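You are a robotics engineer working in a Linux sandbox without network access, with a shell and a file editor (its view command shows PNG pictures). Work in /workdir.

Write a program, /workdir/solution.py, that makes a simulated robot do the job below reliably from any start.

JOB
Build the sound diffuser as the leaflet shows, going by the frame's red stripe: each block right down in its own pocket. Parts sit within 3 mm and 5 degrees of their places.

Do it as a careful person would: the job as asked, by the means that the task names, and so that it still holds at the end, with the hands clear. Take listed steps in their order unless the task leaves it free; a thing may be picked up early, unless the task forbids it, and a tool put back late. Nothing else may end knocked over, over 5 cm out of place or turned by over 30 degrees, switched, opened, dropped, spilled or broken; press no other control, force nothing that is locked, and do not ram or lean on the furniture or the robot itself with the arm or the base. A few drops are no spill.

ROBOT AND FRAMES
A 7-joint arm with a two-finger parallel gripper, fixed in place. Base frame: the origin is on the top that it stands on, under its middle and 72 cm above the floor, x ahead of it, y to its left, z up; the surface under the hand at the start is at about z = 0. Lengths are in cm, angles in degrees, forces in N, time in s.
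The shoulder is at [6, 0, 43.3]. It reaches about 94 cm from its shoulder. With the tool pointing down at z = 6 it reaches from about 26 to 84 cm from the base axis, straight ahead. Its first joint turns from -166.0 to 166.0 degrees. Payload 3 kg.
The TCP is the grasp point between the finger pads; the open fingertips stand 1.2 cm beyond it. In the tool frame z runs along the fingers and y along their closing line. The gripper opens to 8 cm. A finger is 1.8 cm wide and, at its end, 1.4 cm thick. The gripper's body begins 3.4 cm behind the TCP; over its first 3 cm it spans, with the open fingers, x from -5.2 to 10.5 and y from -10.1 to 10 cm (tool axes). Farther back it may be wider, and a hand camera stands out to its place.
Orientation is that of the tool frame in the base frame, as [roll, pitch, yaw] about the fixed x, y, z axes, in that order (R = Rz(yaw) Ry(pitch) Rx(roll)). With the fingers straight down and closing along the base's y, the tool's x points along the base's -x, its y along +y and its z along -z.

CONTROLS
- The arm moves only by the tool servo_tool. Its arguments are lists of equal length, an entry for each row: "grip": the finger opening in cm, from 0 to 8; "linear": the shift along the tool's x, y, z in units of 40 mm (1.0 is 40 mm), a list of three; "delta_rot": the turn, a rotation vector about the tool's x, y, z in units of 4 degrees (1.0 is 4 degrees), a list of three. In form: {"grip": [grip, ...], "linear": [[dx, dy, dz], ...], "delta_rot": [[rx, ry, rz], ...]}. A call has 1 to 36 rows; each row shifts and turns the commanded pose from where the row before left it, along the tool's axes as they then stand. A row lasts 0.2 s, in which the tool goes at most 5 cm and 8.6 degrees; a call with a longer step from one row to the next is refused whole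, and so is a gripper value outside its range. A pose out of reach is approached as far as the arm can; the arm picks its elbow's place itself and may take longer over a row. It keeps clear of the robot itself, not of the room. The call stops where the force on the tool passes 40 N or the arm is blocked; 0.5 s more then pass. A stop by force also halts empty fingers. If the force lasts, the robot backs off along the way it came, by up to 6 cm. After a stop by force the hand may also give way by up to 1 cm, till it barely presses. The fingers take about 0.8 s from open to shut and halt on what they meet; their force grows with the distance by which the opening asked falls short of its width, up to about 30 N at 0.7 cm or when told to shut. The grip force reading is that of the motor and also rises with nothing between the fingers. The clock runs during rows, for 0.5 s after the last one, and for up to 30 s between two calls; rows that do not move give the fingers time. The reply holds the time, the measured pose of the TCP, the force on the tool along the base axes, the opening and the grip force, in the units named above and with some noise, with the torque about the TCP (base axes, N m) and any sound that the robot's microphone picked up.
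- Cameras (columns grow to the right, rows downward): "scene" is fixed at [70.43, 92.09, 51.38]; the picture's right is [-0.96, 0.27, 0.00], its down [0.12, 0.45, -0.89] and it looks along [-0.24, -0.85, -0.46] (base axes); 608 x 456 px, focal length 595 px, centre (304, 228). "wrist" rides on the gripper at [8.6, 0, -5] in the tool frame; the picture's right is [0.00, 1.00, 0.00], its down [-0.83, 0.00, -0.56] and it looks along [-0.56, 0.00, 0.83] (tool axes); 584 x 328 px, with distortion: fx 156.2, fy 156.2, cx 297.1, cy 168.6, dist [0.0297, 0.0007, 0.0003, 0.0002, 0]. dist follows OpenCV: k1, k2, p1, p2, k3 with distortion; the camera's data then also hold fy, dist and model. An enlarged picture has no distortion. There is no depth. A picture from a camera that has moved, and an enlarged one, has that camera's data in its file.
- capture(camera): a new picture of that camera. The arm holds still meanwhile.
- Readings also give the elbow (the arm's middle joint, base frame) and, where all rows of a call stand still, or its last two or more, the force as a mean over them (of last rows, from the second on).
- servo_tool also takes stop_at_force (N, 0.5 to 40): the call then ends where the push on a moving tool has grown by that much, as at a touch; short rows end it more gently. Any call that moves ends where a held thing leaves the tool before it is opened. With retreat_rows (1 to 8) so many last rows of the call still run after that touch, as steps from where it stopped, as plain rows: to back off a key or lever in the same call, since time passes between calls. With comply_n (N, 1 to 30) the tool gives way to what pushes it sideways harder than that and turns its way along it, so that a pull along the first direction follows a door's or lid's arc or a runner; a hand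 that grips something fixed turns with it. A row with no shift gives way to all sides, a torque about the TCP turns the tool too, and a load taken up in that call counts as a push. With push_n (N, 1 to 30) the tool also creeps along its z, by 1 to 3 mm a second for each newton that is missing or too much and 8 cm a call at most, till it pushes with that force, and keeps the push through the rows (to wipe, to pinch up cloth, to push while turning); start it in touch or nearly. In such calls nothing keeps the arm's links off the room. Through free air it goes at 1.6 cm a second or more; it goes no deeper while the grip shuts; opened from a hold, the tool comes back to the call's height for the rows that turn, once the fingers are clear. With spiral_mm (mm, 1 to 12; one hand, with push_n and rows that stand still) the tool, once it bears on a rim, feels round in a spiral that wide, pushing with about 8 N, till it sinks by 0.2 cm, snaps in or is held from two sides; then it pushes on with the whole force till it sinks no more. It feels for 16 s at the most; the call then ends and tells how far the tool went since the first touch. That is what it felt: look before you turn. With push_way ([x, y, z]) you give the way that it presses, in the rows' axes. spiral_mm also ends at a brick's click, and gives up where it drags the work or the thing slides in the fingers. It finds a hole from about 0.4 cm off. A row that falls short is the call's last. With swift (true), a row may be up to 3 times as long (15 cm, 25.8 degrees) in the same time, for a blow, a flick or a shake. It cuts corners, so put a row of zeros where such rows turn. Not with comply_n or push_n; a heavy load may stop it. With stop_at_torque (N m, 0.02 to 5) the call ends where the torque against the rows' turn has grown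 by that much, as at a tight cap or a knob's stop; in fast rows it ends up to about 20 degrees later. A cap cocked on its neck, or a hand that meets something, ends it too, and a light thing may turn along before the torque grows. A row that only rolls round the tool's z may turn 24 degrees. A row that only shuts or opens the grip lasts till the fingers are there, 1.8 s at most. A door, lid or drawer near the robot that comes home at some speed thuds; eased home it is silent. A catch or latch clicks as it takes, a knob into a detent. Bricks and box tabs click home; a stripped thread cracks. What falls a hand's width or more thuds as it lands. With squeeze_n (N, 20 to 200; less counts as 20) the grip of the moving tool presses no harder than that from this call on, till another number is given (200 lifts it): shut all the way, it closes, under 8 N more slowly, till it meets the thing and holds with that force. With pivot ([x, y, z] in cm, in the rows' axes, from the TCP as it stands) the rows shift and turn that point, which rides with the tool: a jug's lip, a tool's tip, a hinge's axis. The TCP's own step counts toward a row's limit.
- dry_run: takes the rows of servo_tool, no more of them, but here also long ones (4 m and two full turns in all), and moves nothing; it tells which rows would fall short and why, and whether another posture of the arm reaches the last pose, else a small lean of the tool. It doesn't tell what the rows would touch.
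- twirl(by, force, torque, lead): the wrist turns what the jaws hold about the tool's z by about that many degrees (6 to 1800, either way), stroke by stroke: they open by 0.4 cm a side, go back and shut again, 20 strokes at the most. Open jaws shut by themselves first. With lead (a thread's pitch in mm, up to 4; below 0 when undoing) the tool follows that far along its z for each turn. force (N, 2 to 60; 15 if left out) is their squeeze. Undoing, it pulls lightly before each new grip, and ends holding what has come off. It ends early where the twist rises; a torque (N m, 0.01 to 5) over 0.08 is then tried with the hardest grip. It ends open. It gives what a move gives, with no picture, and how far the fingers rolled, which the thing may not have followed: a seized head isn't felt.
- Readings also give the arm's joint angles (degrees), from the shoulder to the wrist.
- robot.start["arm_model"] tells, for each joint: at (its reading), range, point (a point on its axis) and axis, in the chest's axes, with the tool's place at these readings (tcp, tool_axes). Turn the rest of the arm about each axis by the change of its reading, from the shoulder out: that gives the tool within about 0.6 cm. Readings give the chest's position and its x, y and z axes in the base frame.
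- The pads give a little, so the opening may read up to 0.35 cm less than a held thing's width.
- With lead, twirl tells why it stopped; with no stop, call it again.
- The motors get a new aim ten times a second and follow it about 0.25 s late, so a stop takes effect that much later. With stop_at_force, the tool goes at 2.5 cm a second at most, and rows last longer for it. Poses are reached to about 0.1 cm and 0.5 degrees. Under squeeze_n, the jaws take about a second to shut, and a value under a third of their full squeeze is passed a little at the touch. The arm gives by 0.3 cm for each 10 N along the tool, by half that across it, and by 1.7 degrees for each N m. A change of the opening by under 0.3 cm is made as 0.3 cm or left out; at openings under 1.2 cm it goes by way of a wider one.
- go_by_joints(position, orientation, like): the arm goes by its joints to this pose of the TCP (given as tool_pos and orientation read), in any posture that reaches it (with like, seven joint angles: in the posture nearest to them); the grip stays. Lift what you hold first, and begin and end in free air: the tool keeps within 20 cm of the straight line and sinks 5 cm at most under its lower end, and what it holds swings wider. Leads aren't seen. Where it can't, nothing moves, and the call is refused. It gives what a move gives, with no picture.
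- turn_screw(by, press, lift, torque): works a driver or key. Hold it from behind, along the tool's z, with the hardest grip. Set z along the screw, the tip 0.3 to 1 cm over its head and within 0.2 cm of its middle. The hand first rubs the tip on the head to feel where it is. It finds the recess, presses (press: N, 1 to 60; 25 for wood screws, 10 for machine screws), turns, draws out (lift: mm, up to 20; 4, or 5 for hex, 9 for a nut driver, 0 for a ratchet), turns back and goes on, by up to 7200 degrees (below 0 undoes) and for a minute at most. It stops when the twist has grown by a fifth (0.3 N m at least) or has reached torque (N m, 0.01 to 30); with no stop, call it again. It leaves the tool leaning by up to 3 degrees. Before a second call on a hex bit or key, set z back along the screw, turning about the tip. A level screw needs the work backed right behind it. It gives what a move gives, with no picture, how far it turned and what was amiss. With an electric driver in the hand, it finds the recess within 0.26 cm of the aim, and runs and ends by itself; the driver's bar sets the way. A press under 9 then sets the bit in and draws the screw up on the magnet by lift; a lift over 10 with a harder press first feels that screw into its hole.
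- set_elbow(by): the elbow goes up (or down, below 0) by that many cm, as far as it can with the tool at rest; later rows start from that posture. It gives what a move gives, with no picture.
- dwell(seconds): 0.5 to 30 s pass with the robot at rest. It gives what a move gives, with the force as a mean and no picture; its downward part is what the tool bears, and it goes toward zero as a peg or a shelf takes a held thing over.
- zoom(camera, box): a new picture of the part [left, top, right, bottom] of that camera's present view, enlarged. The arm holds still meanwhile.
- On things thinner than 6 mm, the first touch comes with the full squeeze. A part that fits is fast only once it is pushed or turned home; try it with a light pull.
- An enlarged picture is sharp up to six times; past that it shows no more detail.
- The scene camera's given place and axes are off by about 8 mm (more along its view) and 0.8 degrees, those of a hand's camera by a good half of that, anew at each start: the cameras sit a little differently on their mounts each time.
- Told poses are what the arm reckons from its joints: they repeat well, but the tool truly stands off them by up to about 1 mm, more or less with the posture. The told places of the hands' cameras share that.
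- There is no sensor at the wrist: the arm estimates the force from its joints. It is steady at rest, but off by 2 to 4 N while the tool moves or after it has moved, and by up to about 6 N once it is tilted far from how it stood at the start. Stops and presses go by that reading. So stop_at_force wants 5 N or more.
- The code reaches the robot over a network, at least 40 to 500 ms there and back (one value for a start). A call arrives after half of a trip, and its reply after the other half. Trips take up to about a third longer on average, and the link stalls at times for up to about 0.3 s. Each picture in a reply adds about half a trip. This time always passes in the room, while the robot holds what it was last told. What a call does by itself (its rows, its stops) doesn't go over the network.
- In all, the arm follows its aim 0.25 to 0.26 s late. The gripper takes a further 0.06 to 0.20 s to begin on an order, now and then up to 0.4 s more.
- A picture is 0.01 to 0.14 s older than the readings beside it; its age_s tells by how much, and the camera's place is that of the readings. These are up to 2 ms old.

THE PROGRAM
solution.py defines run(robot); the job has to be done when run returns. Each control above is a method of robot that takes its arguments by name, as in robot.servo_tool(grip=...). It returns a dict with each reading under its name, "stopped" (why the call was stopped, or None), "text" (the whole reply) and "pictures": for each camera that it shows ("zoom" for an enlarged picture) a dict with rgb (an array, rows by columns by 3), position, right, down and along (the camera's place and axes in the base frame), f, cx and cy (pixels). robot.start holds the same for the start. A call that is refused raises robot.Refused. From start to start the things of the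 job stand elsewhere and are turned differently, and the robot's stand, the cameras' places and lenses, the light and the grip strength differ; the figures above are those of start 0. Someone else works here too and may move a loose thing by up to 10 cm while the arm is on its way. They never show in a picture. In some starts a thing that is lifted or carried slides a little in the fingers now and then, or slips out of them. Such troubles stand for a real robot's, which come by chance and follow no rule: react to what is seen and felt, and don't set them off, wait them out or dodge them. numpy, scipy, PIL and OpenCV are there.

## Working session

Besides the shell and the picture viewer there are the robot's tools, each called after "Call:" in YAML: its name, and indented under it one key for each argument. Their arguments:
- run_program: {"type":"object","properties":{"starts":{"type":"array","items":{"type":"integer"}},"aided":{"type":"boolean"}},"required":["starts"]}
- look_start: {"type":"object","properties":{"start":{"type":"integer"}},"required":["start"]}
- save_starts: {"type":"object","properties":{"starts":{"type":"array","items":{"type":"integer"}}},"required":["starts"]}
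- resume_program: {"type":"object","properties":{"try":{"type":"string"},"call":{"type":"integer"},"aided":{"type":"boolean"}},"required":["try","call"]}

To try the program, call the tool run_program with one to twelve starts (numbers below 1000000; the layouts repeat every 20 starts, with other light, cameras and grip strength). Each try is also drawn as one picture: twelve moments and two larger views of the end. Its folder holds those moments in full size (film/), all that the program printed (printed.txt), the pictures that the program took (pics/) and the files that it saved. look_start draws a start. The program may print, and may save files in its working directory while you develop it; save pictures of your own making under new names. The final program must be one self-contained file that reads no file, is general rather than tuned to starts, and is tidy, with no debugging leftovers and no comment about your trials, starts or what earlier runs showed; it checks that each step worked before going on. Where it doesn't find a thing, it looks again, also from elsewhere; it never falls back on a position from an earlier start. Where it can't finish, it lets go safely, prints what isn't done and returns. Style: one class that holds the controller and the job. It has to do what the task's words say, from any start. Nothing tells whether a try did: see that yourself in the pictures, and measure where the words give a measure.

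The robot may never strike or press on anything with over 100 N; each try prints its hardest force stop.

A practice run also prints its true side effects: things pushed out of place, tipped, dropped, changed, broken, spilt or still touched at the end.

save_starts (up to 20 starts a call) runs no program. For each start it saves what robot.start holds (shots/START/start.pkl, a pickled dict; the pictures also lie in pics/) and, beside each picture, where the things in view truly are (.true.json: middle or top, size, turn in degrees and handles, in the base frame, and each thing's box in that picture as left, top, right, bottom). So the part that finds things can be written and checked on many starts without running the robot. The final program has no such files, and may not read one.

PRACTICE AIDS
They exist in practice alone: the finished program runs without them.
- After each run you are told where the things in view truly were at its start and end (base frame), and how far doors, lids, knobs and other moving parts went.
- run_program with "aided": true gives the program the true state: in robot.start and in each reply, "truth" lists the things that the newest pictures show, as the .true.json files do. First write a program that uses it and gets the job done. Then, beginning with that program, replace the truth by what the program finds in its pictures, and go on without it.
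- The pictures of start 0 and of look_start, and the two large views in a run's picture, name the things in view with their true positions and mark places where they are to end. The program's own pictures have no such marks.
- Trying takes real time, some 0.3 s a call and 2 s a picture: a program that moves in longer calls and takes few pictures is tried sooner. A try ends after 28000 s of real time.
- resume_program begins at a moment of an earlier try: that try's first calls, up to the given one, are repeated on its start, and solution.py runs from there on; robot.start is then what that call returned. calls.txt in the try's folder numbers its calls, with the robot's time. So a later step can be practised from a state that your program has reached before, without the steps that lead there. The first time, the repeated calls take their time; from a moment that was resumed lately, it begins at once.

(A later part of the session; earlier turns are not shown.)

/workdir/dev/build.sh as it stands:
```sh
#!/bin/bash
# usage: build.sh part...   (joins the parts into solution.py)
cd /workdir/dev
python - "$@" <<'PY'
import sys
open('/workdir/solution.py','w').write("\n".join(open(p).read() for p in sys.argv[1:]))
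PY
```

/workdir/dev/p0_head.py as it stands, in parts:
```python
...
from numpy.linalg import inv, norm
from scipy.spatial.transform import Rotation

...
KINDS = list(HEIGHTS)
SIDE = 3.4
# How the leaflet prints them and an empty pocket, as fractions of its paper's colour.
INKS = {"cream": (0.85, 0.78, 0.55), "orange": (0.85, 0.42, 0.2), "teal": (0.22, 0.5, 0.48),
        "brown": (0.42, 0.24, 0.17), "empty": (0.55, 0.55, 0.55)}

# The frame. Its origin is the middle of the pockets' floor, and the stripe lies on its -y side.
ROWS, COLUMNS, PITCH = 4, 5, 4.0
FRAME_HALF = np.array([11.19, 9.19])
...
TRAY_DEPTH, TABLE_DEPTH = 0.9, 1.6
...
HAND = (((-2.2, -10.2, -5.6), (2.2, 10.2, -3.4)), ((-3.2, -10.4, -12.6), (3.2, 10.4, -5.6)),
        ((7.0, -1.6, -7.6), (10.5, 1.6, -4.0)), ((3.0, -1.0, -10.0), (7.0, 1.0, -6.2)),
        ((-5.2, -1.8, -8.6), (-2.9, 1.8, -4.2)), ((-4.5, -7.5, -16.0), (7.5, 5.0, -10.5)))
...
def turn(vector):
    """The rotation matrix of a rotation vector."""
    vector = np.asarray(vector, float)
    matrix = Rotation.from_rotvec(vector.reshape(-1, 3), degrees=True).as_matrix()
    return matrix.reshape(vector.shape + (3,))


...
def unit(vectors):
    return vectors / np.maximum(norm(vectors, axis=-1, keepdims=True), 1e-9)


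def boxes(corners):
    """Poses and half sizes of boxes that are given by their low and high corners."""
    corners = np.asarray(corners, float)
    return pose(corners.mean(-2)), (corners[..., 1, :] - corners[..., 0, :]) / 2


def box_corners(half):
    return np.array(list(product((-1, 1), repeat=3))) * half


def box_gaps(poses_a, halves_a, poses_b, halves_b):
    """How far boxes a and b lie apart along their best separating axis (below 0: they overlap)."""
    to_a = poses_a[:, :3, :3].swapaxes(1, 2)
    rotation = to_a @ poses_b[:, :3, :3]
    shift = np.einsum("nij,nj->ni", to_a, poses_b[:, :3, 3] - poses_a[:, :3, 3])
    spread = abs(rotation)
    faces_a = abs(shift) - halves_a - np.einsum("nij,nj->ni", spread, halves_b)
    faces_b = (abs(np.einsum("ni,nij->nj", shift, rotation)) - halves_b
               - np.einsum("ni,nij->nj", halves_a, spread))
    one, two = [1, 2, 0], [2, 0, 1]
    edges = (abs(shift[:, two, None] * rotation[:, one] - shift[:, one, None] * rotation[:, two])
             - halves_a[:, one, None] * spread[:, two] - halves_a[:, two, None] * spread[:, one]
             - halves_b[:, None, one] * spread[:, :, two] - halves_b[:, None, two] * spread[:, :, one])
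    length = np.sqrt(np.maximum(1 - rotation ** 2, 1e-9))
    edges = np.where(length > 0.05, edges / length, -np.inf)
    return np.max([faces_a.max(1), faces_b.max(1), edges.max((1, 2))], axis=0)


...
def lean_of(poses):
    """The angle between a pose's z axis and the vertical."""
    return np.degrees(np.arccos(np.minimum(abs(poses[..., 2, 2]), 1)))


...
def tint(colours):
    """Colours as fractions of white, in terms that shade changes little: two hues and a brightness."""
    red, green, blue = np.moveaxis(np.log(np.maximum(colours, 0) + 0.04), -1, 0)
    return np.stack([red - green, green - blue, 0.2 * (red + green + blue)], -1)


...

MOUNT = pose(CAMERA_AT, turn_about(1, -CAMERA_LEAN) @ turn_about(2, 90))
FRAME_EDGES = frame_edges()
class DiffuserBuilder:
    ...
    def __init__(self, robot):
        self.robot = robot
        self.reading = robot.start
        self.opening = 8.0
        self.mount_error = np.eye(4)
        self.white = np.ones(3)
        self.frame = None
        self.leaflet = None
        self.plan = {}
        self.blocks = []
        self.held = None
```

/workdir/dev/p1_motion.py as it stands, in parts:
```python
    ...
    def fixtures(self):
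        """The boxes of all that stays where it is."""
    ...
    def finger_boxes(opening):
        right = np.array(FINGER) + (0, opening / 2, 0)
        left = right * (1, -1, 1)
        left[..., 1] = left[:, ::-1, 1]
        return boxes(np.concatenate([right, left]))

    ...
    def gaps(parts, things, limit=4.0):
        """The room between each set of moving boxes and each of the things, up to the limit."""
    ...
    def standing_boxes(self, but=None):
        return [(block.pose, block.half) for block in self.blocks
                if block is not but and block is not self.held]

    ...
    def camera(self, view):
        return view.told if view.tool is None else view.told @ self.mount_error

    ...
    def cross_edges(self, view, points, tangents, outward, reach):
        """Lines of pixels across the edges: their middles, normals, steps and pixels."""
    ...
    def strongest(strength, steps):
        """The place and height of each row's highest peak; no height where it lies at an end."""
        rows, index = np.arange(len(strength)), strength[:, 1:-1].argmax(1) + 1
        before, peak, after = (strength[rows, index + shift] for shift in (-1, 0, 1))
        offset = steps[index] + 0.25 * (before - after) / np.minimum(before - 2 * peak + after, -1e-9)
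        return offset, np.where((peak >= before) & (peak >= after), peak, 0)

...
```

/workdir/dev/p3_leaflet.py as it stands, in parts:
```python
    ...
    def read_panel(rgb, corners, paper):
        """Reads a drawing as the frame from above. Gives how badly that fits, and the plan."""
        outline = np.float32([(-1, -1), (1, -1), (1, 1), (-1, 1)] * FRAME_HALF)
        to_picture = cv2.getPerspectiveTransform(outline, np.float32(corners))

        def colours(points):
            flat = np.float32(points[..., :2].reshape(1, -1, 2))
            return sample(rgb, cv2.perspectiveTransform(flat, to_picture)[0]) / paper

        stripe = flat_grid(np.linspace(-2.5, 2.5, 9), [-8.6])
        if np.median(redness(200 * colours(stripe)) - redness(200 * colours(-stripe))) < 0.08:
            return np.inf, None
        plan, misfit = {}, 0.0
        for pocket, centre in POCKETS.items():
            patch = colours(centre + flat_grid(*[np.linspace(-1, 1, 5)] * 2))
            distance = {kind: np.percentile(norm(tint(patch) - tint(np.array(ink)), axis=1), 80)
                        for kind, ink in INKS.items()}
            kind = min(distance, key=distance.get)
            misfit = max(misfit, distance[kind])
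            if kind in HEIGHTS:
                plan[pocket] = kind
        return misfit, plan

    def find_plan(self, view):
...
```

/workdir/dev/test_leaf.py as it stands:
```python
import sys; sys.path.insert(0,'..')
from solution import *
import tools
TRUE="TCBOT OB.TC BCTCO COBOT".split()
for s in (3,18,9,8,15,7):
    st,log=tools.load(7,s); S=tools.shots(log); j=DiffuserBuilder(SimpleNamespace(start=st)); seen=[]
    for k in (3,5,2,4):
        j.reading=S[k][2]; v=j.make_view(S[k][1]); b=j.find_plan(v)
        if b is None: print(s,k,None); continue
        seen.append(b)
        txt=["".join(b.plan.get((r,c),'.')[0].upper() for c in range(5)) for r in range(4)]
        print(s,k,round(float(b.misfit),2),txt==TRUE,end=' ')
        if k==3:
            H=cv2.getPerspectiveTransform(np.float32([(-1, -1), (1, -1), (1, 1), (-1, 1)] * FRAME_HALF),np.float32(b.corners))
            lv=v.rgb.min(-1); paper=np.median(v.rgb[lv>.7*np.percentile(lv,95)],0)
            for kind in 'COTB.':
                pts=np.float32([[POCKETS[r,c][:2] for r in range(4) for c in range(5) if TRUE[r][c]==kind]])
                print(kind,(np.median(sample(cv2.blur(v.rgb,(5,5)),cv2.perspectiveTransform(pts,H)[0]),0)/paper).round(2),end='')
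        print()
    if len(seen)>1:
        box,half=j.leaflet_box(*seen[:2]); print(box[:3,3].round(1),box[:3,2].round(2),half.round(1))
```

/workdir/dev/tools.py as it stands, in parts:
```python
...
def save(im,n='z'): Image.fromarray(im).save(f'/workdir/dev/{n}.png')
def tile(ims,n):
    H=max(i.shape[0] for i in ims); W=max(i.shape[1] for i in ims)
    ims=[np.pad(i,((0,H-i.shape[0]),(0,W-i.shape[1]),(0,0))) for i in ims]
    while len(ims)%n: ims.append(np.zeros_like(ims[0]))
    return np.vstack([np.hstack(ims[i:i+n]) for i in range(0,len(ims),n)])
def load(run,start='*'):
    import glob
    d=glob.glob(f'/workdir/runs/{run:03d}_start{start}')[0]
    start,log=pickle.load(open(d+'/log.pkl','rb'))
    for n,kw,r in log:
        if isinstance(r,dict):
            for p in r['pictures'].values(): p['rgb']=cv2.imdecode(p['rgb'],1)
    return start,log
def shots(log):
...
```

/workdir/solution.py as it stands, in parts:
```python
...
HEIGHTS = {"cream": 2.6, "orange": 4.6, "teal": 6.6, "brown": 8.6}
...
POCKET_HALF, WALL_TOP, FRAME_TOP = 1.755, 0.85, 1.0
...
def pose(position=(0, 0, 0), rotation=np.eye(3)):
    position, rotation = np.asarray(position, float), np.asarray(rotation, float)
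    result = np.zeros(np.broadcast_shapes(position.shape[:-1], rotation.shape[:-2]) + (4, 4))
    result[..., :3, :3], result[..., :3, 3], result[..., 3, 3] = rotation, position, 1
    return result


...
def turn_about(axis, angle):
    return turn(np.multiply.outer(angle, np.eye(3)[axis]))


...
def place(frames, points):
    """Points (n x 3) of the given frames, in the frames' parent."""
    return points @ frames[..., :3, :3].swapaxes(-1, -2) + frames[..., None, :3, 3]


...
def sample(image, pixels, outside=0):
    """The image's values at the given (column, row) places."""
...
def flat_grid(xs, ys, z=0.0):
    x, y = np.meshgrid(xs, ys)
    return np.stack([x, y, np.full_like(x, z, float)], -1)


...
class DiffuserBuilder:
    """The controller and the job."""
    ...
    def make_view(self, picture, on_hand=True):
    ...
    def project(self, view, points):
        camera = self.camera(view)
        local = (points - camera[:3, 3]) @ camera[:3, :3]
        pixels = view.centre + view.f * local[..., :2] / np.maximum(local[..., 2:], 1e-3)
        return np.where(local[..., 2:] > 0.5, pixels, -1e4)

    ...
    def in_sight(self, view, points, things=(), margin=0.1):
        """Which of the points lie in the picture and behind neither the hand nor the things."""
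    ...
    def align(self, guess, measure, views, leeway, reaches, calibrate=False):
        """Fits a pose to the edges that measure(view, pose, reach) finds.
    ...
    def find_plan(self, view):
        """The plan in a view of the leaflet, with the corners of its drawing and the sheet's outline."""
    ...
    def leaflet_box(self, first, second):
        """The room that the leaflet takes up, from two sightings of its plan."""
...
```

```bash
cd /workdir/dev; python - <<'EOF'
s=open('p0_head.py').read()
s=s.replace('''INKS = {"cream": (0.85, 0.78, 0.55), "orange": (0.85, 0.42, 0.2), "teal": (0.22, 0.5, 0.48),
        "brown": (0.42, 0.24, 0.17), "empty": (0.55, 0.55, 0.55)}''','''INKS = {"cream": (0.83, 0.73, 0.53), "orange": (0.76, 0.40, 0.22), "teal": (0.24, 0.48, 0.47),
        "brown": (0.40, 0.27, 0.23), "empty": (0.51, 0.51, 0.52)}''')
open('p0_head.py','w').write(s)
s=open('p3_leaflet.py').read()
s=s.replace("        return misfit, plan\n","        return misfit if set(plan.values()) == set(KINDS) else np.inf, plan\n")
open('p3_leaflet.py','w').write(s)
EOF
./build.sh p0_head.py p1_motion.py p2_frame.py p3_leaflet.py t_collect.py rec.py; python test_leaf.py
```

```text
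3 3 0.11 True C [0.84 0.74 0.55]O [0.77 0.42 0.25]T [0.26 0.51 0.51]B [0.43 0.3  0.26]. [0.53 0.54 0.55]
3 5 0.11 True 
3 2 0.25 True 
3 4 0.2 True 
[80.6 -4.7 12.8] [-0.6   0.63  0.5 ] [21.8 16.3  4.3]
18 3 0.12 True C [0.83 0.74 0.55]O [0.75 0.42 0.24]T [0.26 0.5  0.51]B [0.41 0.3  0.25]. [0.52 0.52 0.55]
18 5 0.12 True 
18 2 0.23 True 
18 4 0.25 True 
[81.  -3.9 11.7] [-0.63  0.59  0.5 ] [21.7 16.2  4.3]
9 3 0.09 True C [0.81 0.74 0.54]O [0.75 0.42 0.24]T [0.25 0.49 0.5 ]B [0.4  0.29 0.25]. [0.51 0.52 0.54]
9 5 0.1 True 
9 2 0.24 True 
9 4 0.26 True 
[77.4 -8.4 11.2] [-0.62  0.59  0.52] [21.7 16.1  4.3]
8 3 0.08 True C [0.8  0.72 0.53]O [0.73 0.4  0.23]T [0.24 0.48 0.49]B [0.39 0.28 0.24]. [0.49 0.51 0.52]
8 5 0.07 True 
8 2 0.22 True 
8 4 0.24 True 
[80.8 -4.9 11. ] [-0.61  0.61  0.51] [21.7 16.1  4.3]
15 3 0.13 True C [0.88 0.76 0.55]O [0.81 0.44 0.25]T [0.29 0.53 0.51]B [0.46 0.31 0.26]. [0.57 0.55 0.54]
15 5 0.11 True 
15 2 0.21 True 
15 4 0.21 True 
[77.1 -8.  12.1] [-0.62  0.63  0.48] [21.6 16.   4.3]
7 3 0.08 True C [0.8  0.72 0.53]O [0.74 0.41 0.23]T [0.24 0.48 0.49]B [0.39 0.28 0.24]. [0.49 0.51 0.52]
7 5 0.08 True 
7 2 0.23 True 
7 4 0.24 True 
[80.3 -4.3 11.8] [-0.61  0.61  0.51] [21.5 16.   4.3]
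```

```bash
cd /workdir/dev; python - <<'EOF'
import tools
ims=[]
for s in (18,8):
  st,log=tools.load(7,s); S=tools.shots(log); ims+=[S[k][1]['rgb'] for k in (11,12,13,16,17,18)]
tools.save(tools.tile(ims,3))
EOF
```

```text
(no output)
```

View /workdir/dev/z.png

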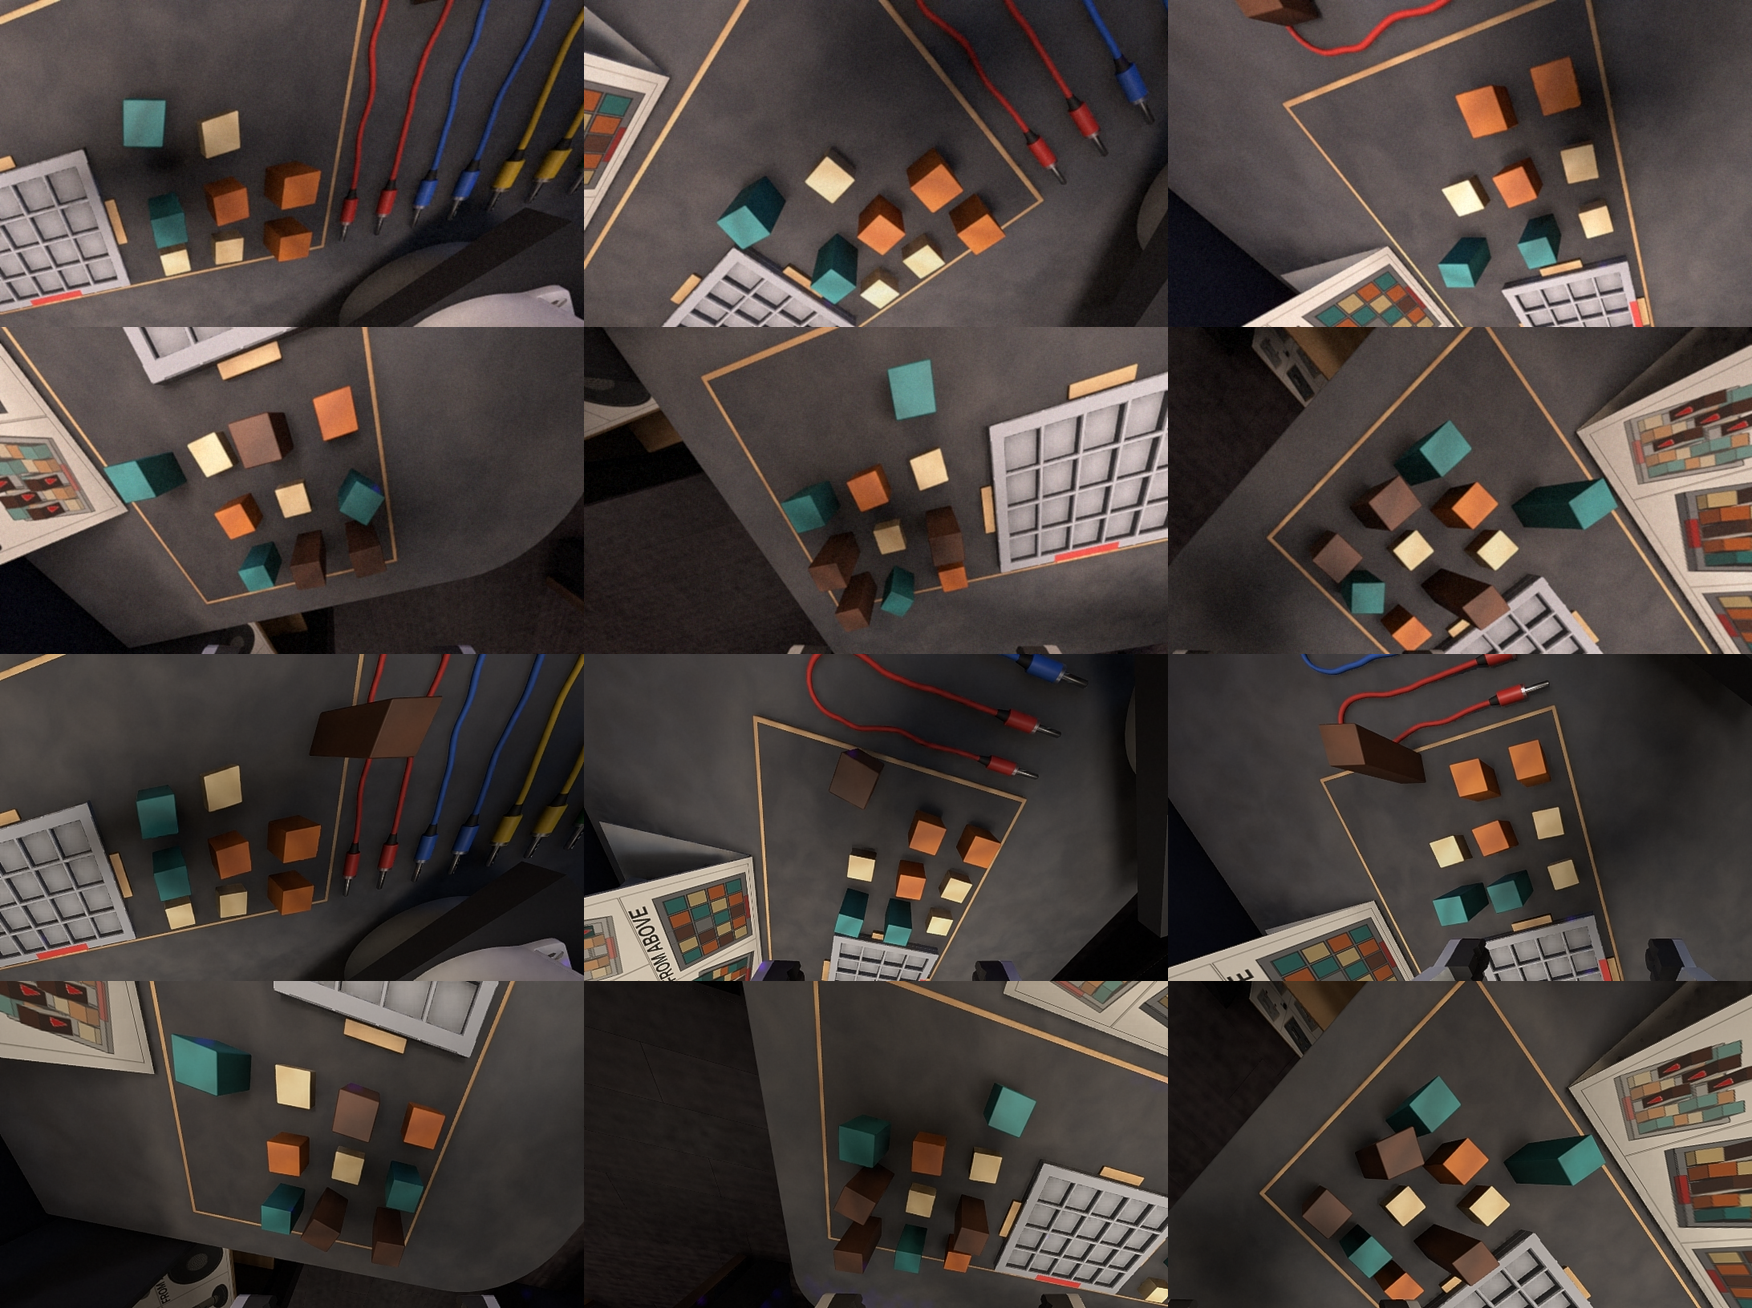

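```bash
cd /workdir/dev; python -c "
import json;d=json.load(open('../shots/18/pics/000_scene.true.json'));print(str(d)[:700])"; cat > common.py <<'EOF'
import sys,json,glob,pickle; sys.path.insert(0,'/workdir')
from solution import *
import tools
def truth(s):
    out={}
    for f in glob.glob(f'/workdir/shots/{s%20}/pics/*.true.json'):
        d=json.load(open(f)); d=d if isinstance(d,list) else d['things']
        for t in d:
            if 'block' in t['name']: out[tuple(t['middle'])]=t
    res=[(t['name'].split()[0],np.array(t['middle']),t.get('turn',t.get('turned'))) for t in out.values()]
    sh=-3.54 if s%20 in (0,1,9,15) else 0
    for k,p,a in (('brown',(79.3,41.7,5.5),-138),('orange',(39.5,1.8,3.5),-131),('teal',(84.1,36.9,4.5),-135)):
        p=np.array(p)+(sh,sh,0)
        if all(norm(p[:2]-q[:2])>3 for _,q,_ in res): res.append((k,p,a))
    return res
def truth_pose(k,p,a):
    if abs(p[2]-1.2-HEIGHTS[k]/2)>.8: return pose(p,turn_about(2,a)@turn_about(1,90))
    return pose(p,turn_about(2,a))
def prepared(s,run=7):
    "a builder with the frame calibrated from the collected pictures, and all views"
    st,log=tools.load(run,s); S=tools.shots(log); j=DiffuserBuilder(SimpleNamespace(start=st)); V=[]
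    for i,p,r in S: j.reading=r; V.append(j.make_view(p))
    c=(53.4,15.9,2.1) if s%20 in (0,1,9,15) else (56.9,19.5,2.1)
    j.frame=pose(c,turn_about(2,-135)); cal=[V[1]]+V[6:11]
    j.frame,ag,_=j.align(j.frame,j.measure_frame,cal,(1,1,2,1e-3,1e-3,3),(1.2,0.9,0.6,0.4,0.25,0.15,0.15),calibrate=True)
    rim = place(j.frame, flat_grid(np.linspace(-10, 10, 30), (8.4, 8.7), FRAME_TOP).reshape(-1, 3))
    j.white=np.median(np.vstack([sample(v.rgb, j.project(v, rim))[j.in_sight(v, rim)] for v in cal]),axis=0)
    a,b=j.find_plan(V[3]),j.find_plan(V[5]); j.plan=a.plan; j.leaflet=j.leaflet_box(a,b)
    return j,V
EOF
python - <<'EOF'
from common import *
import matplotlib; matplotlib.use('Agg'); import matplotlib.pyplot as plt
EOF
```

```text
{'time_s': 0.0, 'things': [{'name': 'teal diffuser block', 'centre': [79.3, 22.5, 4.5], 'size': [3.4, 3.4, 6.6], 'yaw': -140.0, 'tilt': 0, 'foot_top_z': [1.2, 7.8], 'box': [111, 294, 153, 354]}, {'name': 'cream diffuser block', 'centre': [44.3, -3.0, 2.5], 'size': [3.4, 3.4, 2.6], 'yaw': -133.0, 'tilt': 0, 'foot_top_z': [1.2, 3.8], 'box': [246, 198, 267, 218]}, {'name': 'brown diffuser block', 'centre': [69.7, 32.1, 5.5], 'size': [3.4, 3.4, 8.6], 'yaw': -137.0, 'tilt': 0, 'foot_top_z': [1.2, 9.8], 'box': [217, 289, 254, 364]}, {'name': 'orange diffuser block', 'centre': [79.3, 32.1, 3.5], 'size': [3.4, 3.4, 4.6], 'yaw': -130.0, 'tilt': 0, 'foot_top_z': [1.2, 5.8], 'box': [145, 344, 184, 395]Traceback (most recent call last):
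  File "<stdin>", line 2, in <module>
ModuleNotFoundError: No module named 'matplotlib'
```

```bash
cd /workdir/dev; sed -i "s/t\['middle'\]/t['centre']/g; s/t.get('turn',t.get('turned'))/t['yaw']/" common.py; python - <<'EOF'
from common import *
cols={'cream':(255,255,120),'orange':(255,120,0),'teal':(0,220,220),'brown':(255,80,255),'bg':(110,110,110)}
rows=[];data={}
for s in (3,18,9,8,15,7):
    j,V=prepared(s); T=truth(s); print(s,len(T),j.white.round())
    A=np.zeros((400,400,3),np.uint8);B=A.copy()
    for v in V[6:]:
        lab=np.full(v.rgb.shape[:2],-1,np.int16); eye=j.camera(v)[:3,3]
        for n in np.argsort([-norm(p-eye) for k,p,a in T]):
            k,p,a=T[n]; px=j.project(v,place(truth_pose(k,p,a),box_corners((1.7,1.7,HEIGHTS[k]/2))))
            if (px>-5000).all(): cv2.fillConvexPoly(lab,cv2.convexHull(np.int32(px.round())),int(n))
        k7=np.ones((9,9),np.uint8); pure=cv2.erode(lab,k7)==cv2.dilate(lab,k7)
        x=cv2.GaussianBlur(v.rgb,(0,0),1.0)/j.white
        L=np.log(x+0.04); f=np.dstack([L[...,0]-L[...,1],L[...,1]-L[...,2],L.mean(-1)])
        for name in ['bg']+KINDS:
            m=pure&((lab<0) if name=='bg' else np.isin(lab,[n for n,t in enumerate(T) if t[0]==name]))
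            g=f[m][::7 if name=='bg' else 2]; data.setdefault(name,[]).append(g)
    for name in ['bg']+KINDS:
        g=np.vstack(data[name][-len(V[6:]):])
        A[np.clip(300-g[:,1]*300,0,399).astype(int),np.clip(200+g[:,0]*180,0,399).astype(int)]=cols[name]
        B[np.clip(40-g[:,2]*110,0,399).astype(int),np.clip(200+g[:,0]*180,0,399).astype(int)]=cols[name]
    for I in (A,B):
        for t in (-1,-.5,0,.5,1): I[::5,int(200+t*180)]=255
    for t in (0,.5): A[int(300-t*300),::5]=255
    for t in (0,-1,-2,-3): B[int(40-t*110),::5]=255
    rows.append(np.vstack([A,B]))
tools.save(np.hstack(rows[:5])); pickle.dump({k:np.vstack(v) for k,v in data.items()},open('cols.pkl','wb'))
EOF
```

```text
3 19 [222. 212. 209.]
18 19 [187. 172. 173.]
9 19 [201. 186. 175.]
8 19 [174. 168. 164.]
15 19 [232. 225. 215.]
7 19 [179. 174. 171.]
```

View /workdir/dev/z.png

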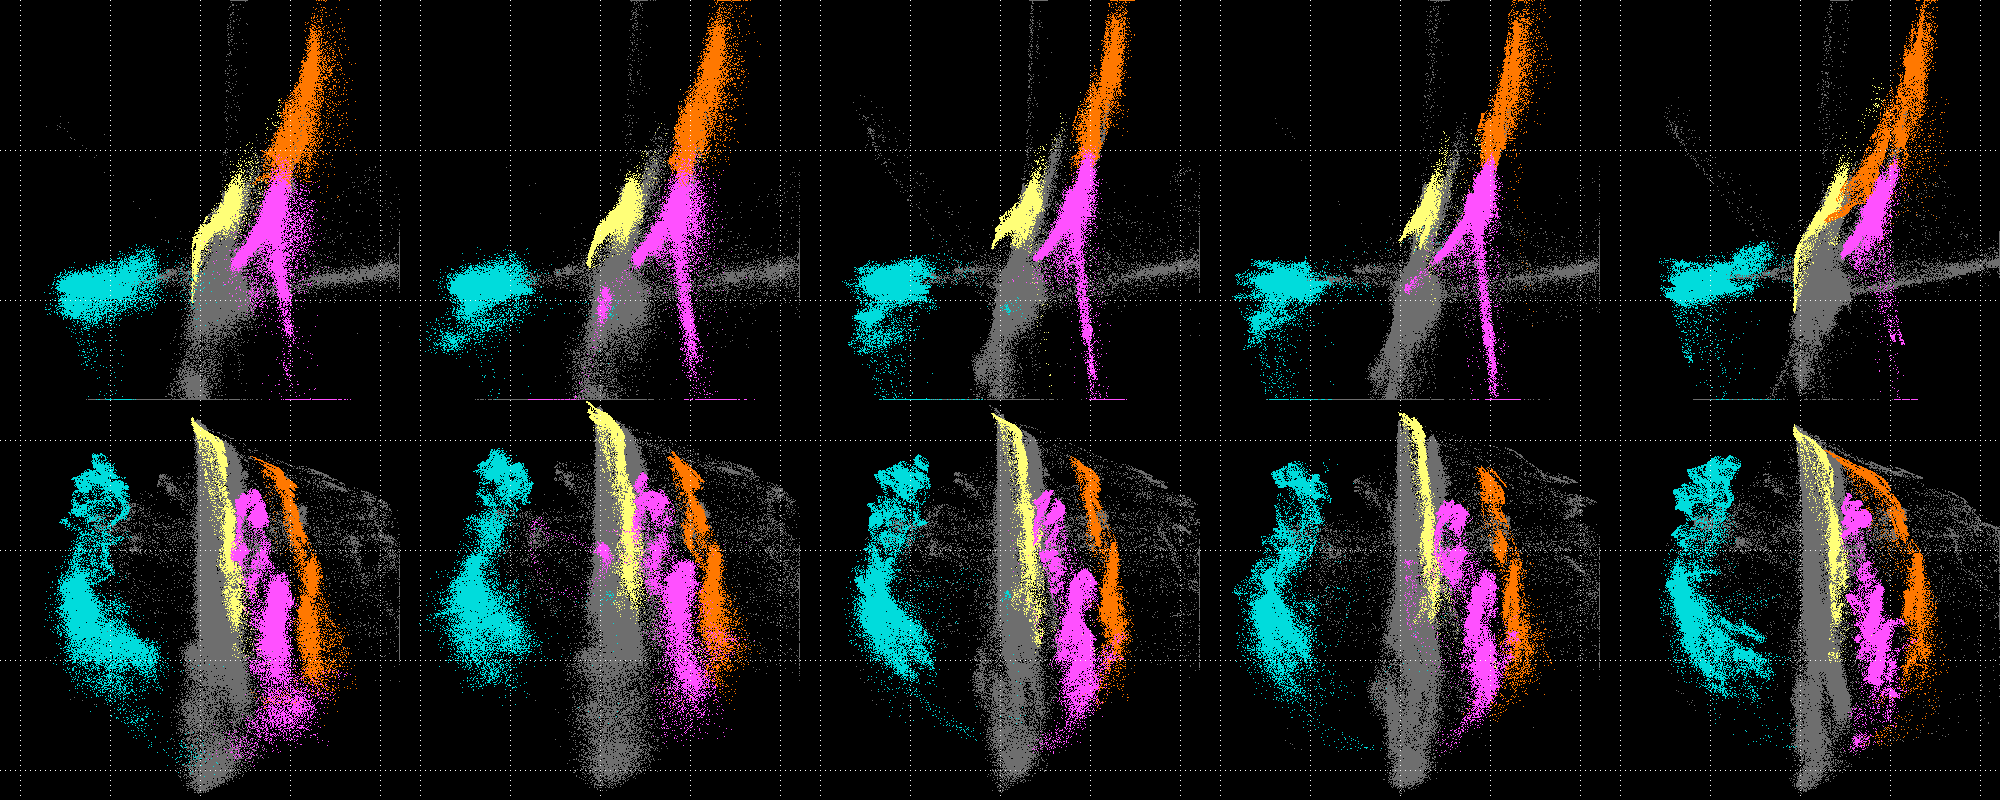

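```bash
cd /workdir/dev; python - <<'EOF'
import pickle,numpy as np,cv2
D=pickle.load(open('cols.pkl','rb')); cv2.setRNGSeed(1)
for k,n in (('cream',6),('orange',7),('teal',6),('brown',8),('bg',14)):
    g=D[k]*(1,1,.18); g=np.float32(g[np.random.default_rng(0).choice(len(g),40000)])
    _,l,c=cv2.kmeans(g,n,None,(3,50,1e-4),4,cv2.KMEANS_PP_CENTERS)
    o=np.argsort(-c[:,2]); print(k,[(tuple(np.round(c[i],2).astype(float).round(2).tolist()),round(float((l==i).mean()),2)) for i in o])
EOF
```

```text
cream [((0.02, 0.22, 0.03), 0.15), ((-0.03, 0.09, 0.02), 0.06), ((0.11, 0.28, -0.01), 0.37), ((0.15, 0.28, -0.13), 0.17), ((0.18, 0.34, -0.2), 0.23), ((0.41, 0.52, -0.33), 0.01)]
orange [((0.4, 0.4, -0.06), 0.08), ((0.49, 0.5, -0.09), 0.24), ((0.54, 0.61, -0.11), 0.18), ((0.62, 0.78, -0.23), 0.2), ((0.66, 0.87, -0.29), 0.12), ((0.63, 0.7, -0.31), 0.14), ((0.59, 0.52, -0.35), 0.05)]
teal [((-0.49, 0.04, -0.08), 0.17), ((-0.62, 0.04, -0.11), 0.14), ((-0.71, -0.12, -0.27), 0.06), ((-0.71, 0.05, -0.27), 0.35), ((-0.58, 0.06, -0.31), 0.22), ((-0.37, 0.08, -0.35), 0.07)]
brown [((0.24, 0.16, -0.14), 0.13), ((0.32, 0.22, -0.15), 0.18), ((-0.0, -0.06, -0.19), 0.01), ((0.49, -0.08, -0.25), 0.07), ((0.41, 0.29, -0.28), 0.34), ((0.6, -0.56, -0.35), 0.01), ((0.47, 0.35, -0.36), 0.16), ((0.42, 0.17, -0.38), 0.09)]
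bg [((0.01, 0.02, -0.02), 0.15), ((0.18, 0.28, -0.07), 0.03), ((0.03, 0.02, -0.12), 0.31), ((-0.42, 0.1, -0.15), 0.0), ((0.2, 0.1, -0.15), 0.03), ((0.94, 0.11, -0.18), 0.01), ((0.2, 1.0, -0.18), 0.0), ((0.04, 0.03, -0.18), 0.23), ((0.43, 0.42, -0.2), 0.01), ((0.02, -0.02, -0.23), 0.09), ((0.08, 0.05, -0.28), 0.07), ((0.17, 0.04, -0.36), 0.04), ((-0.09, -0.37, -0.37), 0.01), ((0.07, -0.03, -0.49), 0.02)]
```

```bash
cd /workdir/dev; python - <<'EOF'
s=open('p0_head.py').read()
s=s.replace("0.2 * (red + green + blue)","0.06 * (red + green + blue)")
s=s.replace('''
# The frame. Its origin''','''# The tints of the blocks from glare to deep shade, and those of greys and of other colours.
SHADES = {
    "cream": ((-0.03, 0.12, 0.05), (0.02, 0.22, 0.03), (0.11, 0.28, -0.01), (0.13, 0.28, -0.12),
              (0.18, 0.36, -0.2), (0.16, 0.28, -0.29)),
    "orange": ((0.3, 0.34, -0.02), (0.42, 0.42, -0.06), (0.52, 0.58, -0.1), (0.62, 0.78, -0.22),
               (0.66, 0.87, -0.29), (0.63, 0.66, -0.31), (0.59, 0.52, -0.38)),
    "teal": ((-0.33, 0.04, -0.03), (-0.55, 0.04, -0.1), (-0.71, -0.12, -0.27), (-0.68, 0.05, -0.27),
             (-0.4, 0.07, -0.35), (-0.25, 0.04, -0.45)),
    "brown": ((0.24, 0.17, -0.12), (0.33, 0.23, -0.15), (0.42, 0.3, -0.26), (0.48, 0.38, -0.33),
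              (0.36, 0.2, -0.4), (0.47, 0.05, -0.27), (0.5, -0.2, -0.28), (0.3, 0.14, -0.47)),
    "other": ((0.0, 0.01, 0.0), (0.04, 0.03, -0.1), (0.06, 0.05, -0.2), (0.09, 0.06, -0.3),
              (0.11, 0.05, -0.4), (0.05, 0.0, -0.5), (-0.05, -0.3, -0.35), (-0.4, -0.6, -0.2),
              (0.2, -0.6, -0.3), (0.7, 0.06, -0.08), (0.95, 0.1, -0.2), (0.2, 0.9, -0.18),
              (-0.6, 0.5, -0.2), (0.27, 0.45, -0.1))}

# The frame. Its origin''')
s=s.replace('''MOUNT = pose(''','''def block_edges():
    """The edges of the cube from -1 to 1: the way along each, and the normals of its two faces."""
    axes = np.eye(3)
    edges = [(axes[a], first * axes[a - 1], second * axes[a - 2])
             for a, first, second in product(range(3), (-1, 1), (-1, 1))]
    return [np.array(part) for part in zip(*edges)]


BLOCK_EDGES = block_edges()
MOUNT = pose(''')
s=s.replace("        self.held = None\n","        self.held = None\n        self.random = np.random.default_rng(0)\n")
open('p0_head.py','w').write(s)
EOF
cat > p4_blocks.py <<'EOF'
    # ------------------------------------------------------------------ the blocks

    def colours(self, view):
        """For each pixel, how likely it is to show each kind of block."""
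        if view.colours is None:
            tints = np.float32(tint(cv2.GaussianBlur(view.rgb, (0, 0), 0.8) / self.white))
            distances = []
            for shades in SHADES.values():
                shades = np.float32(shades)
                distances.append(((shades ** 2).sum(1) - 2 * tints @ shades.T).min(-1))
            distances = np.dstack(distances)
            odds = np.exp((distances.min(-1, keepdims=True) - distances) / 0.008)
            view.colours = odds[..., :len(KINDS)] / odds.sum(-1, keepdims=True)
        return view.colours

    def silhouette(self, view, box, half):
        mask = np.zeros(view.rgb.shape[:2], np.uint8)
        pixels = self.project(view, place(box, box_corners(half)))
        if pixels.min() > -1e4:
            cv2.fillConvexPoly(mask, cv2.convexHull(np.int32(np.clip(pixels, -3e3, 3e3).round())), 1)
        return mask > 0

    def evidence(self, view, known):
        """For each pixel and kind: 1 for that kind, -1 against, 0 where a known thing may hide it."""
        colours = self.colours(view)
        evidence = 2 * colours - 1 + 0.6 * (colours.sum(-1, keepdims=True) - colours)
        for block in known:
            box = view.tool @ block.in_hand if block is self.held else block.pose
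            own = colours[..., KINDS.index(block.kind)] > 0.2
            evidence[self.silhouette(view, box, block.half + 0.15) & own] = 0
        for poses, halves in (self.finger_boxes(view.opening), boxes(HAND[:1])):
            for box, half in zip(view.tool @ poses, halves):
                evidence[self.silhouette(view, box, half) & (colours.sum(-1) < 0.5)] = 0
        return [np.ascontiguousarray(layer) for layer in np.moveaxis(evidence, -1, 0)]

    def outline_scores(self, kind, poses, views, evidences, band=0.3):
        """For each pose of a block, how well its outline parts its colour from the rest (up to 1),
        and how much of that outline could be judged (1 for each whole view)."""
        half = block_half(kind)
        along, first, second = BLOCK_EDGES
        points = ((first + second)[:, None] + along[:, None] * np.array([[-0.7], [0], [0.7]])) * half
        shift = band * (first + second)[:, None]
        probes = place(poses, np.array([points - shift, points + shift]).reshape(-1, 3))
        total, count = np.zeros((2, len(poses)))
        for view, evidence in zip(views, evidences):
            eye = np.einsum("ni,nij->nj", self.camera(view)[:3, 3] - poses[:, :3, 3], poses[:, :3, :3])
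            on_outline = (eye @ first.T > abs(first) @ half) != (eye @ second.T > abs(second) @ half)
            values = sample(evidence[KINDS.index(kind)], self.project(view, probes)).reshape(-1, 2, 12, 3)
            inner, outer = values[:, 0], values[:, 1]
            judged = on_outline[..., None] & (inner != 0)
            total += (judged * (inner - np.where(outer == 0, -0.5, outer)) / 2).sum((1, 2))
            count += judged.sum((1, 2))
        return total / (count + 2), count / 16

    def search_pose(self, kind, poses, views, evidences, spin=(0, 0, 1)):
        """Improves the best of the poses by random trials, turning them only about the given axes."""
        for spread in (1.0, 0.8, 0.6, 0.45, 0.3, 0.2, 0.13, 0.08, 0.0):
            scores, shown = self.outline_scores(kind, poses, views, evidences, 0.25 + 0.45 * spread)
            scores *= np.minimum(shown / max(0.6 * shown.max(), 0.1), 1)
            elite = poses[np.argsort(-scores)[:20]]
            poses = np.repeat(elite, 10, axis=0)
            poses[:, :3, 3] += spread * self.random.normal(size=(len(poses), 3)) * (0.8, 0.8, 0.5)
            poses[:, :3, :3] = turn(spread * 18 * self.random.normal(size=(len(poses), 3)) * spin) @ poses[:, :3, :3]
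            poses = np.concatenate([elite, poses])
        return poses[0], scores.max()

    def block_edge_finder(self, block):
        """A measure for align() that finds the block's outline and the edges between its faces."""
        things = self.standing_boxes(but=block)

        def measure(view, box, reach):
            along, first, second = (np.repeat(part, 8, axis=0) for part in BLOCK_EDGES)
            points = (first + second + along * np.tile(np.linspace(-0.8, 0.8, 8), 12)[:, None]) * (block.half - BEVEL)
            eye = place(inv(box), self.camera(view)[None, :3, 3])[0] - points
            facing = np.array([(unit(eye) * normal).sum(1) for normal in (first, second)])
            inner = facing.min(0) > 0
            keep = np.where(inner, facing.min(0) > 0.2, facing.max(0) > 0)
            keep &= self.in_sight(view, place(box, points), things, margin=0.15)
            if not keep.any():
                return np.zeros((0, 3)), np.zeros((0, 2)), np.zeros((0, 2)), np.zeros(0)
            points, inner = points[keep], inner[keep, None]
            middle, normal, steps, pixels = self.cross_edges(
                view, place(box, points), along[keep] @ box[:3, :3].T, (first + second)[keep] @ box[:3, :3].T, reach)
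            profile = np.exp(sample(view.log, pixels, np.nan).mean(2))
            change = np.nan_to_num((profile[:, :-2] - profile[:, 2:]) / profile.mean(1, keepdims=True))
            change = norm(2 * change - 1.5 * change.mean(-1, keepdims=True), axis=-1)
            own = self.colours(view)[..., KINDS.index(block.kind)]
            width = 0.5 * min(steps[-1], 5) + 1
            before, after = (sample(own, pixels[:, 1:-1, 1] + side * width * normal[:, None]) for side in (-1, 1))
            fitting = np.where(inner, before * after, before * (1.2 - after))
            offset, strength = self.strongest(change * cv2.blur(fitting, (3, 1)), steps[1:-1])
            return points, middle + normal * offset[:, None], normal, (strength > 0.02) * 1.0

        return measure

    def refine(self, block, views, loose=0.5, sinking=0.5):
        """Fits the block's pose to its edges. One that stands or lies flat stays so."""
        upward = abs(block.pose[2, :3])
        flat = upward.max() > 0.9999
        leeway = (*(loose + (sinking - loose) * upward ** 2), *(np.maximum(8 * upward, 1e-3) if flat else (6, 6, 6)))
        block.pose, agreement, _ = self.align(block.pose, self.block_edge_finder(block), views, leeway,
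                                              (0.6, 0.45, 0.3, 0.2, 0.15))
        return agreement

    def best_block_at(self, kind, seed, views, evidences):
        """The standing, lying or leaning block that best explains the colour seen round the seed."""
        best = (0.0, None)
        for count, tilt, handicap in ((300, 0, 0), (600, 90, 0.03), (2000, None, 0.08)):
            if best[0] > 0.78:
                break
            if tilt is None:
                rotations, spin = Rotation.random(count, random_state=self.random).as_matrix(), (1, 1, 1)
            else:
                rotations, spin = turn_about(2, self.random.uniform(0, 180, count)) @ turn_about(1, tilt), (0, 0, 1)
            positions = seed + 1.3 * self.random.normal(size=(count, 3))
            resting = self.frame[2, 3] - TRAY_DEPTH + abs(rotations[:, 2]) @ block_half(kind)
            positions[:, 2] = np.where(np.arange(count) % 3, resting, np.maximum(positions[:, 2], resting))
            found, score = self.search_pose(kind, pose(positions, rotations), views, evidences, spin)
            if score - handicap > best[0]:
                best = (score - handicap, found)
        return best

    def discover(self, views):
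        """Adds the blocks that the views show and that are not known yet."""
        table = self.frame[2, 3] - TABLE_DEPTH
        axes = np.arange(8.0, 100), np.arange(-60.0, 75), table + np.arange(0.7, 13)
        voxels = np.stack(np.meshgrid(*axes, indexing="ij"), -1)
        pixels = [self.project(view, voxels) for view in views]
        untried = np.ones((len(KINDS),) + voxels.shape[:3])
        untried *= (abs(place(inv(self.leaflet[0]), voxels)) > self.leaflet[1] + 1).any(-1)
        evidences = None
        for _ in range(60):
            lacking = [self.lacking(kind) > 0 for kind in KINDS]
            if evidences is None and any(lacking):
                evidences = [self.evidence(view, self.blocks) for view in views]
                values = np.array([[sample(layer, at) for layer in evidence] for evidence, at in zip(evidences, pixels)])
                votes = uniform_filter(values.sum(0) / (np.maximum((values != 0).sum(0), 2) + 0.5), (1, 3, 3, 2))
            votes *= untried * np.reshape(lacking, (-1, 1, 1, 1))
            layer, *at = np.unravel_index(votes.argmax(), votes.shape)
            if votes.max() < 0.3:
                return
            kind, seed = KINDS[layer], voxels[tuple(at)]
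            untried[layer] *= norm(voxels - seed, axis=-1) > 2.5
            showing = [index for index in range(len(views)) if values[(index, layer, *at)] != 0]
            chosen = [views[index] for index in showing]
            score, found = self.best_block_at(kind, seed, chosen, [evidences[index] for index in showing])
            if DEBUG: print("  seed", kind, seed, votes.max().round(2), len(chosen), round(score, 2))
            if score < 0.55 or len(chosen) < 2:
                continue
            block = SimpleNamespace(kind=kind, pose=found, half=block_half(kind), pocket=None, in_hand=None)
            agreement = self.refine(block, chosen)
            if DEBUG: print("     ", block.pose[:3, 3].round(2), lean_of(block.pose).round(), round(agreement, 2))
            alone = self.gaps((block.pose[None, None], block.half[None]), self.standing_boxes() + self.fixtures()[:2])
            if agreement > 0.4 and alone.min() > -1.2 and lowest(block.pose, block.half) > table - 0.6:
                self.blocks.append(block)
                evidences = None

    def lacking(self, kind):
        """How many blocks of the kind are still to be found."""
        return list(self.plan.values()).count(kind) - sum(block.kind == kind for block in self.blocks)
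EOF
python - <<'EOF'
s=open('p0_head.py').read()
s=s.replace("SIDE = 3.4\n","SIDE, BEVEL = 3.4, 0.02\nDEBUG = False\n")
s=s.replace("from scipy.spatial","from scipy.ndimage import uniform_filter\nfrom scipy.spatial")
s=s.replace('''def box_gaps(''','''def block_half(kind):
    return np.array([SIDE, SIDE, HEIGHTS[kind]]) / 2


def lowest(poses, halves):
    """The height of each box's lowest corner."""
    return poses[..., 2, 3] - (abs(poses[..., 2, :3]) * halves).sum(-1)


def box_gaps(''')
open('p0_head.py','w').write(s)
EOF
./build.sh p0_head.py p1_motion.py p2_frame.py p3_leaflet.py p4_blocks.py t_collect.py rec.py
cat > test_blocks.py <<'EOF'
from common import *
import solution,time
solution.DEBUG=len(sys.argv)>2
for s in map(int,sys.argv[1].split(',')):
    j,V=prepared(s); T=truth(s); t=time.time()
    j.discover(V[11:])
    errs=[]
    for k,p,a in T:
        c=[b for b in j.blocks if b.kind==k and norm(b.pose[:3,3]-p)<1.5]
        if not c: print('  missed',k,p); continue
        b=c[0]; ax=b.pose[:3,0] if abs(b.pose[2,0])<.5 else b.pose[:3,1]
        errs.append([*(b.pose[:3,3]-p),(np.degrees(np.arctan2(ax[1],ax[0]))-a+45)%90-45])
    errs=np.array(errs); print(s,len(j.blocks),'mean',errs.mean(0).round(2),'sd',errs.std(0).round(2),'max',abs(errs).max(0).round(2),round(time.time()-t),'s',[lean_of(b.pose).round() for b in j.blocks if lean_of(b.pose)>1])
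EOF
python test_blocks.py 18 1; python test_leaf.py | grep -c True
```

```text
  seed orange [65.         37.          5.19653169] 0.89 5 0.81
      [64.74 36.84  3.38] 0.0 0.69
  seed teal [80.         22.          3.19653169] 0.87 3 0.94
      [79.23 22.43  4.41] 0.0 0.88
  seed teal [70.         43.          4.19653169] 0.86 3 0.88
      [69.91 42.82  4.29] 0.0 0.82
  seed teal [44.          7.          6.19653169] 0.86 3 0.93
      [44.1   6.66  4.44] 0.0 0.84
  seed teal [51.          0.          3.19653169] 0.86 3 0.96
      [51.47 -0.22  4.41] 0.0 0.89
  seed teal [84.         37.          4.19653169] 0.86 3 0.94
      [84.03 36.82  4.22] 0.0 0.83
  seed brown [70.         32.          4.19653169] 0.86 5 0.87
      [69.58 32.04  5.35] 0.0 0.69
  seed orange [79.         32.          5.19653169] 0.87 4 0.87
      [79.21 32.01  3.36] 0.0 0.67
  seed orange [35.         -3.          4.19653169] 0.85 3 0.95
      [34.55 -2.99  3.48] 0.0 0.8
  seed cream [74.         27.          3.19653169] 0.84 5 0.87
      [74.39 27.25  2.39] 0.0 0.59
  seed brown [79.         41.          4.19653169] 0.83 3 0.89
      [79.17 41.64  5.3 ] 0.0 0.8
  seed orange [39.          2.          4.19653169] 0.83 3 0.88
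      [39.31  1.82  3.47] 0.0 0.84
  seed cream [44.         -3.          4.19653169] 0.81 3 0.84
      [44.14 -2.93  2.49] 0.0 0.55
  seed brown [74.         46.          6.19653169] 0.81 3 0.88
      [74.35 46.43  5.29] 0.0 0.75
  seed orange [30.          2.          3.19653169] 0.8 3 0.91
      [29.66  1.72  3.47] 0.0 0.71
  seed cream [74.         37.          4.19653169] 0.77 5 0.86
      [74.36 36.85  2.35] 0.0 0.57
  seed cream [34.          7.          4.19653169] 0.76 3 0.79
      [34.48  6.62  2.57] 0.0 0.64
  seed cream [39.         11.          4.19653169] 0.75 3 0.74
      [39.24 11.45  2.51] 0.0 0.67
  missed brown [ 33.5 -23.    2.2]
18 18 mean [-0.14 -0.03 -0.1  -0.34] sd [0.05 0.06 0.09 0.89] max [0.26 0.09 0.28 2.14] 10 s []
24
```

```bash
cd /workdir/dev; python test_blocks.py 3,9,8 & python test_blocks.py 15,7; wait
```

```text
  missed cream [40.7 -6.5  2.5]
  missed cream [71.  23.8  2.5]
15 17 mean [ 0.03  0.06  0.02 -0.  ] sd [0.04 0.03 0.06 0.33] max [0.09 0.1  0.2  0.61] 10 s []
7 19 mean [-0.08  0.07 -0.03 -0.11] sd [0.04 0.04 0.06 0.48] max [0.17 0.13 0.15 1.21] 11 s []
3 19 mean [0.04 0.07 0.01 0.05] sd [0.04 0.04 0.05 0.44] max [0.09 0.16 0.08 1.08] 11 s []
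9 19 mean [-0.06 -0.11 -0.02 -0.05] sd [0.04 0.04 0.04 0.45] max [0.13 0.16 0.1  1.21] 10 s []
8 19 mean [-0.02  0.   -0.05 -0.67] sd [0.14 0.3  0.03 4.18] max [ 0.53  1.26  0.09 18.25] 10 s []
```

```bash
cd /workdir/dev; python test_blocks.py 15 1 | grep -A1 cream & python test_blocks.py 8 1 | grep -A1 brown; wait; python - <<'EOF'
from common import *
j,V=prepared(15); ims=[]
pal=np.array([(255,255,120),(255,120,0),(0,220,220),(255,80,255)])
for k in (11,13,16): ims+=[np.uint8(V[k].rgb),np.uint8(j.colours(V[k])@pal)]
tools.save(tools.tile(ims[0::2]+ims[1::2],3))
EOF
```

```text
  seed cream [31.          3.          4.25247742] 0.74 3 0.85
      [31.11  3.16  2.51] 0.0 0.64
  seed cream [36.          8.          1.25247742] 0.72 4 0.79
      [35.95  7.95  2.57] 0.0 0.71
--
  seed cream [71.         33.          3.25247742] 0.55 3 0.76
      [71.04 33.42  2.47] 0.0 0.72
  missed cream [40.7 -6.5  2.5]
  missed cream [71.  23.8  2.5]
15 17 mean [ 0.03  0.06  0.02 -0.  ] sd [0.04 0.03 0.06 0.33] max [0.09 0.1  0.2  0.61] 10 s []
  seed brown [70.         32.          3.17082147] 0.88 5 0.89
      [69.66 32.17  5.45] 0.0 0.84
--
  seed brown [ 38.         -12.           4.17082147] 0.82 3 0.89
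      [ 37.5  -11.96   5.49] 0.0 0.95
--
  seed brown [75.         47.          8.17082147] 0.77 3 0.86
      [74.54 46.61  5.42] 0.0 0.91
  seed brown [80.         41.          8.17082147] 0.77 3 0.91
      [79.83 40.44  5.43] 0.0 0.94
```

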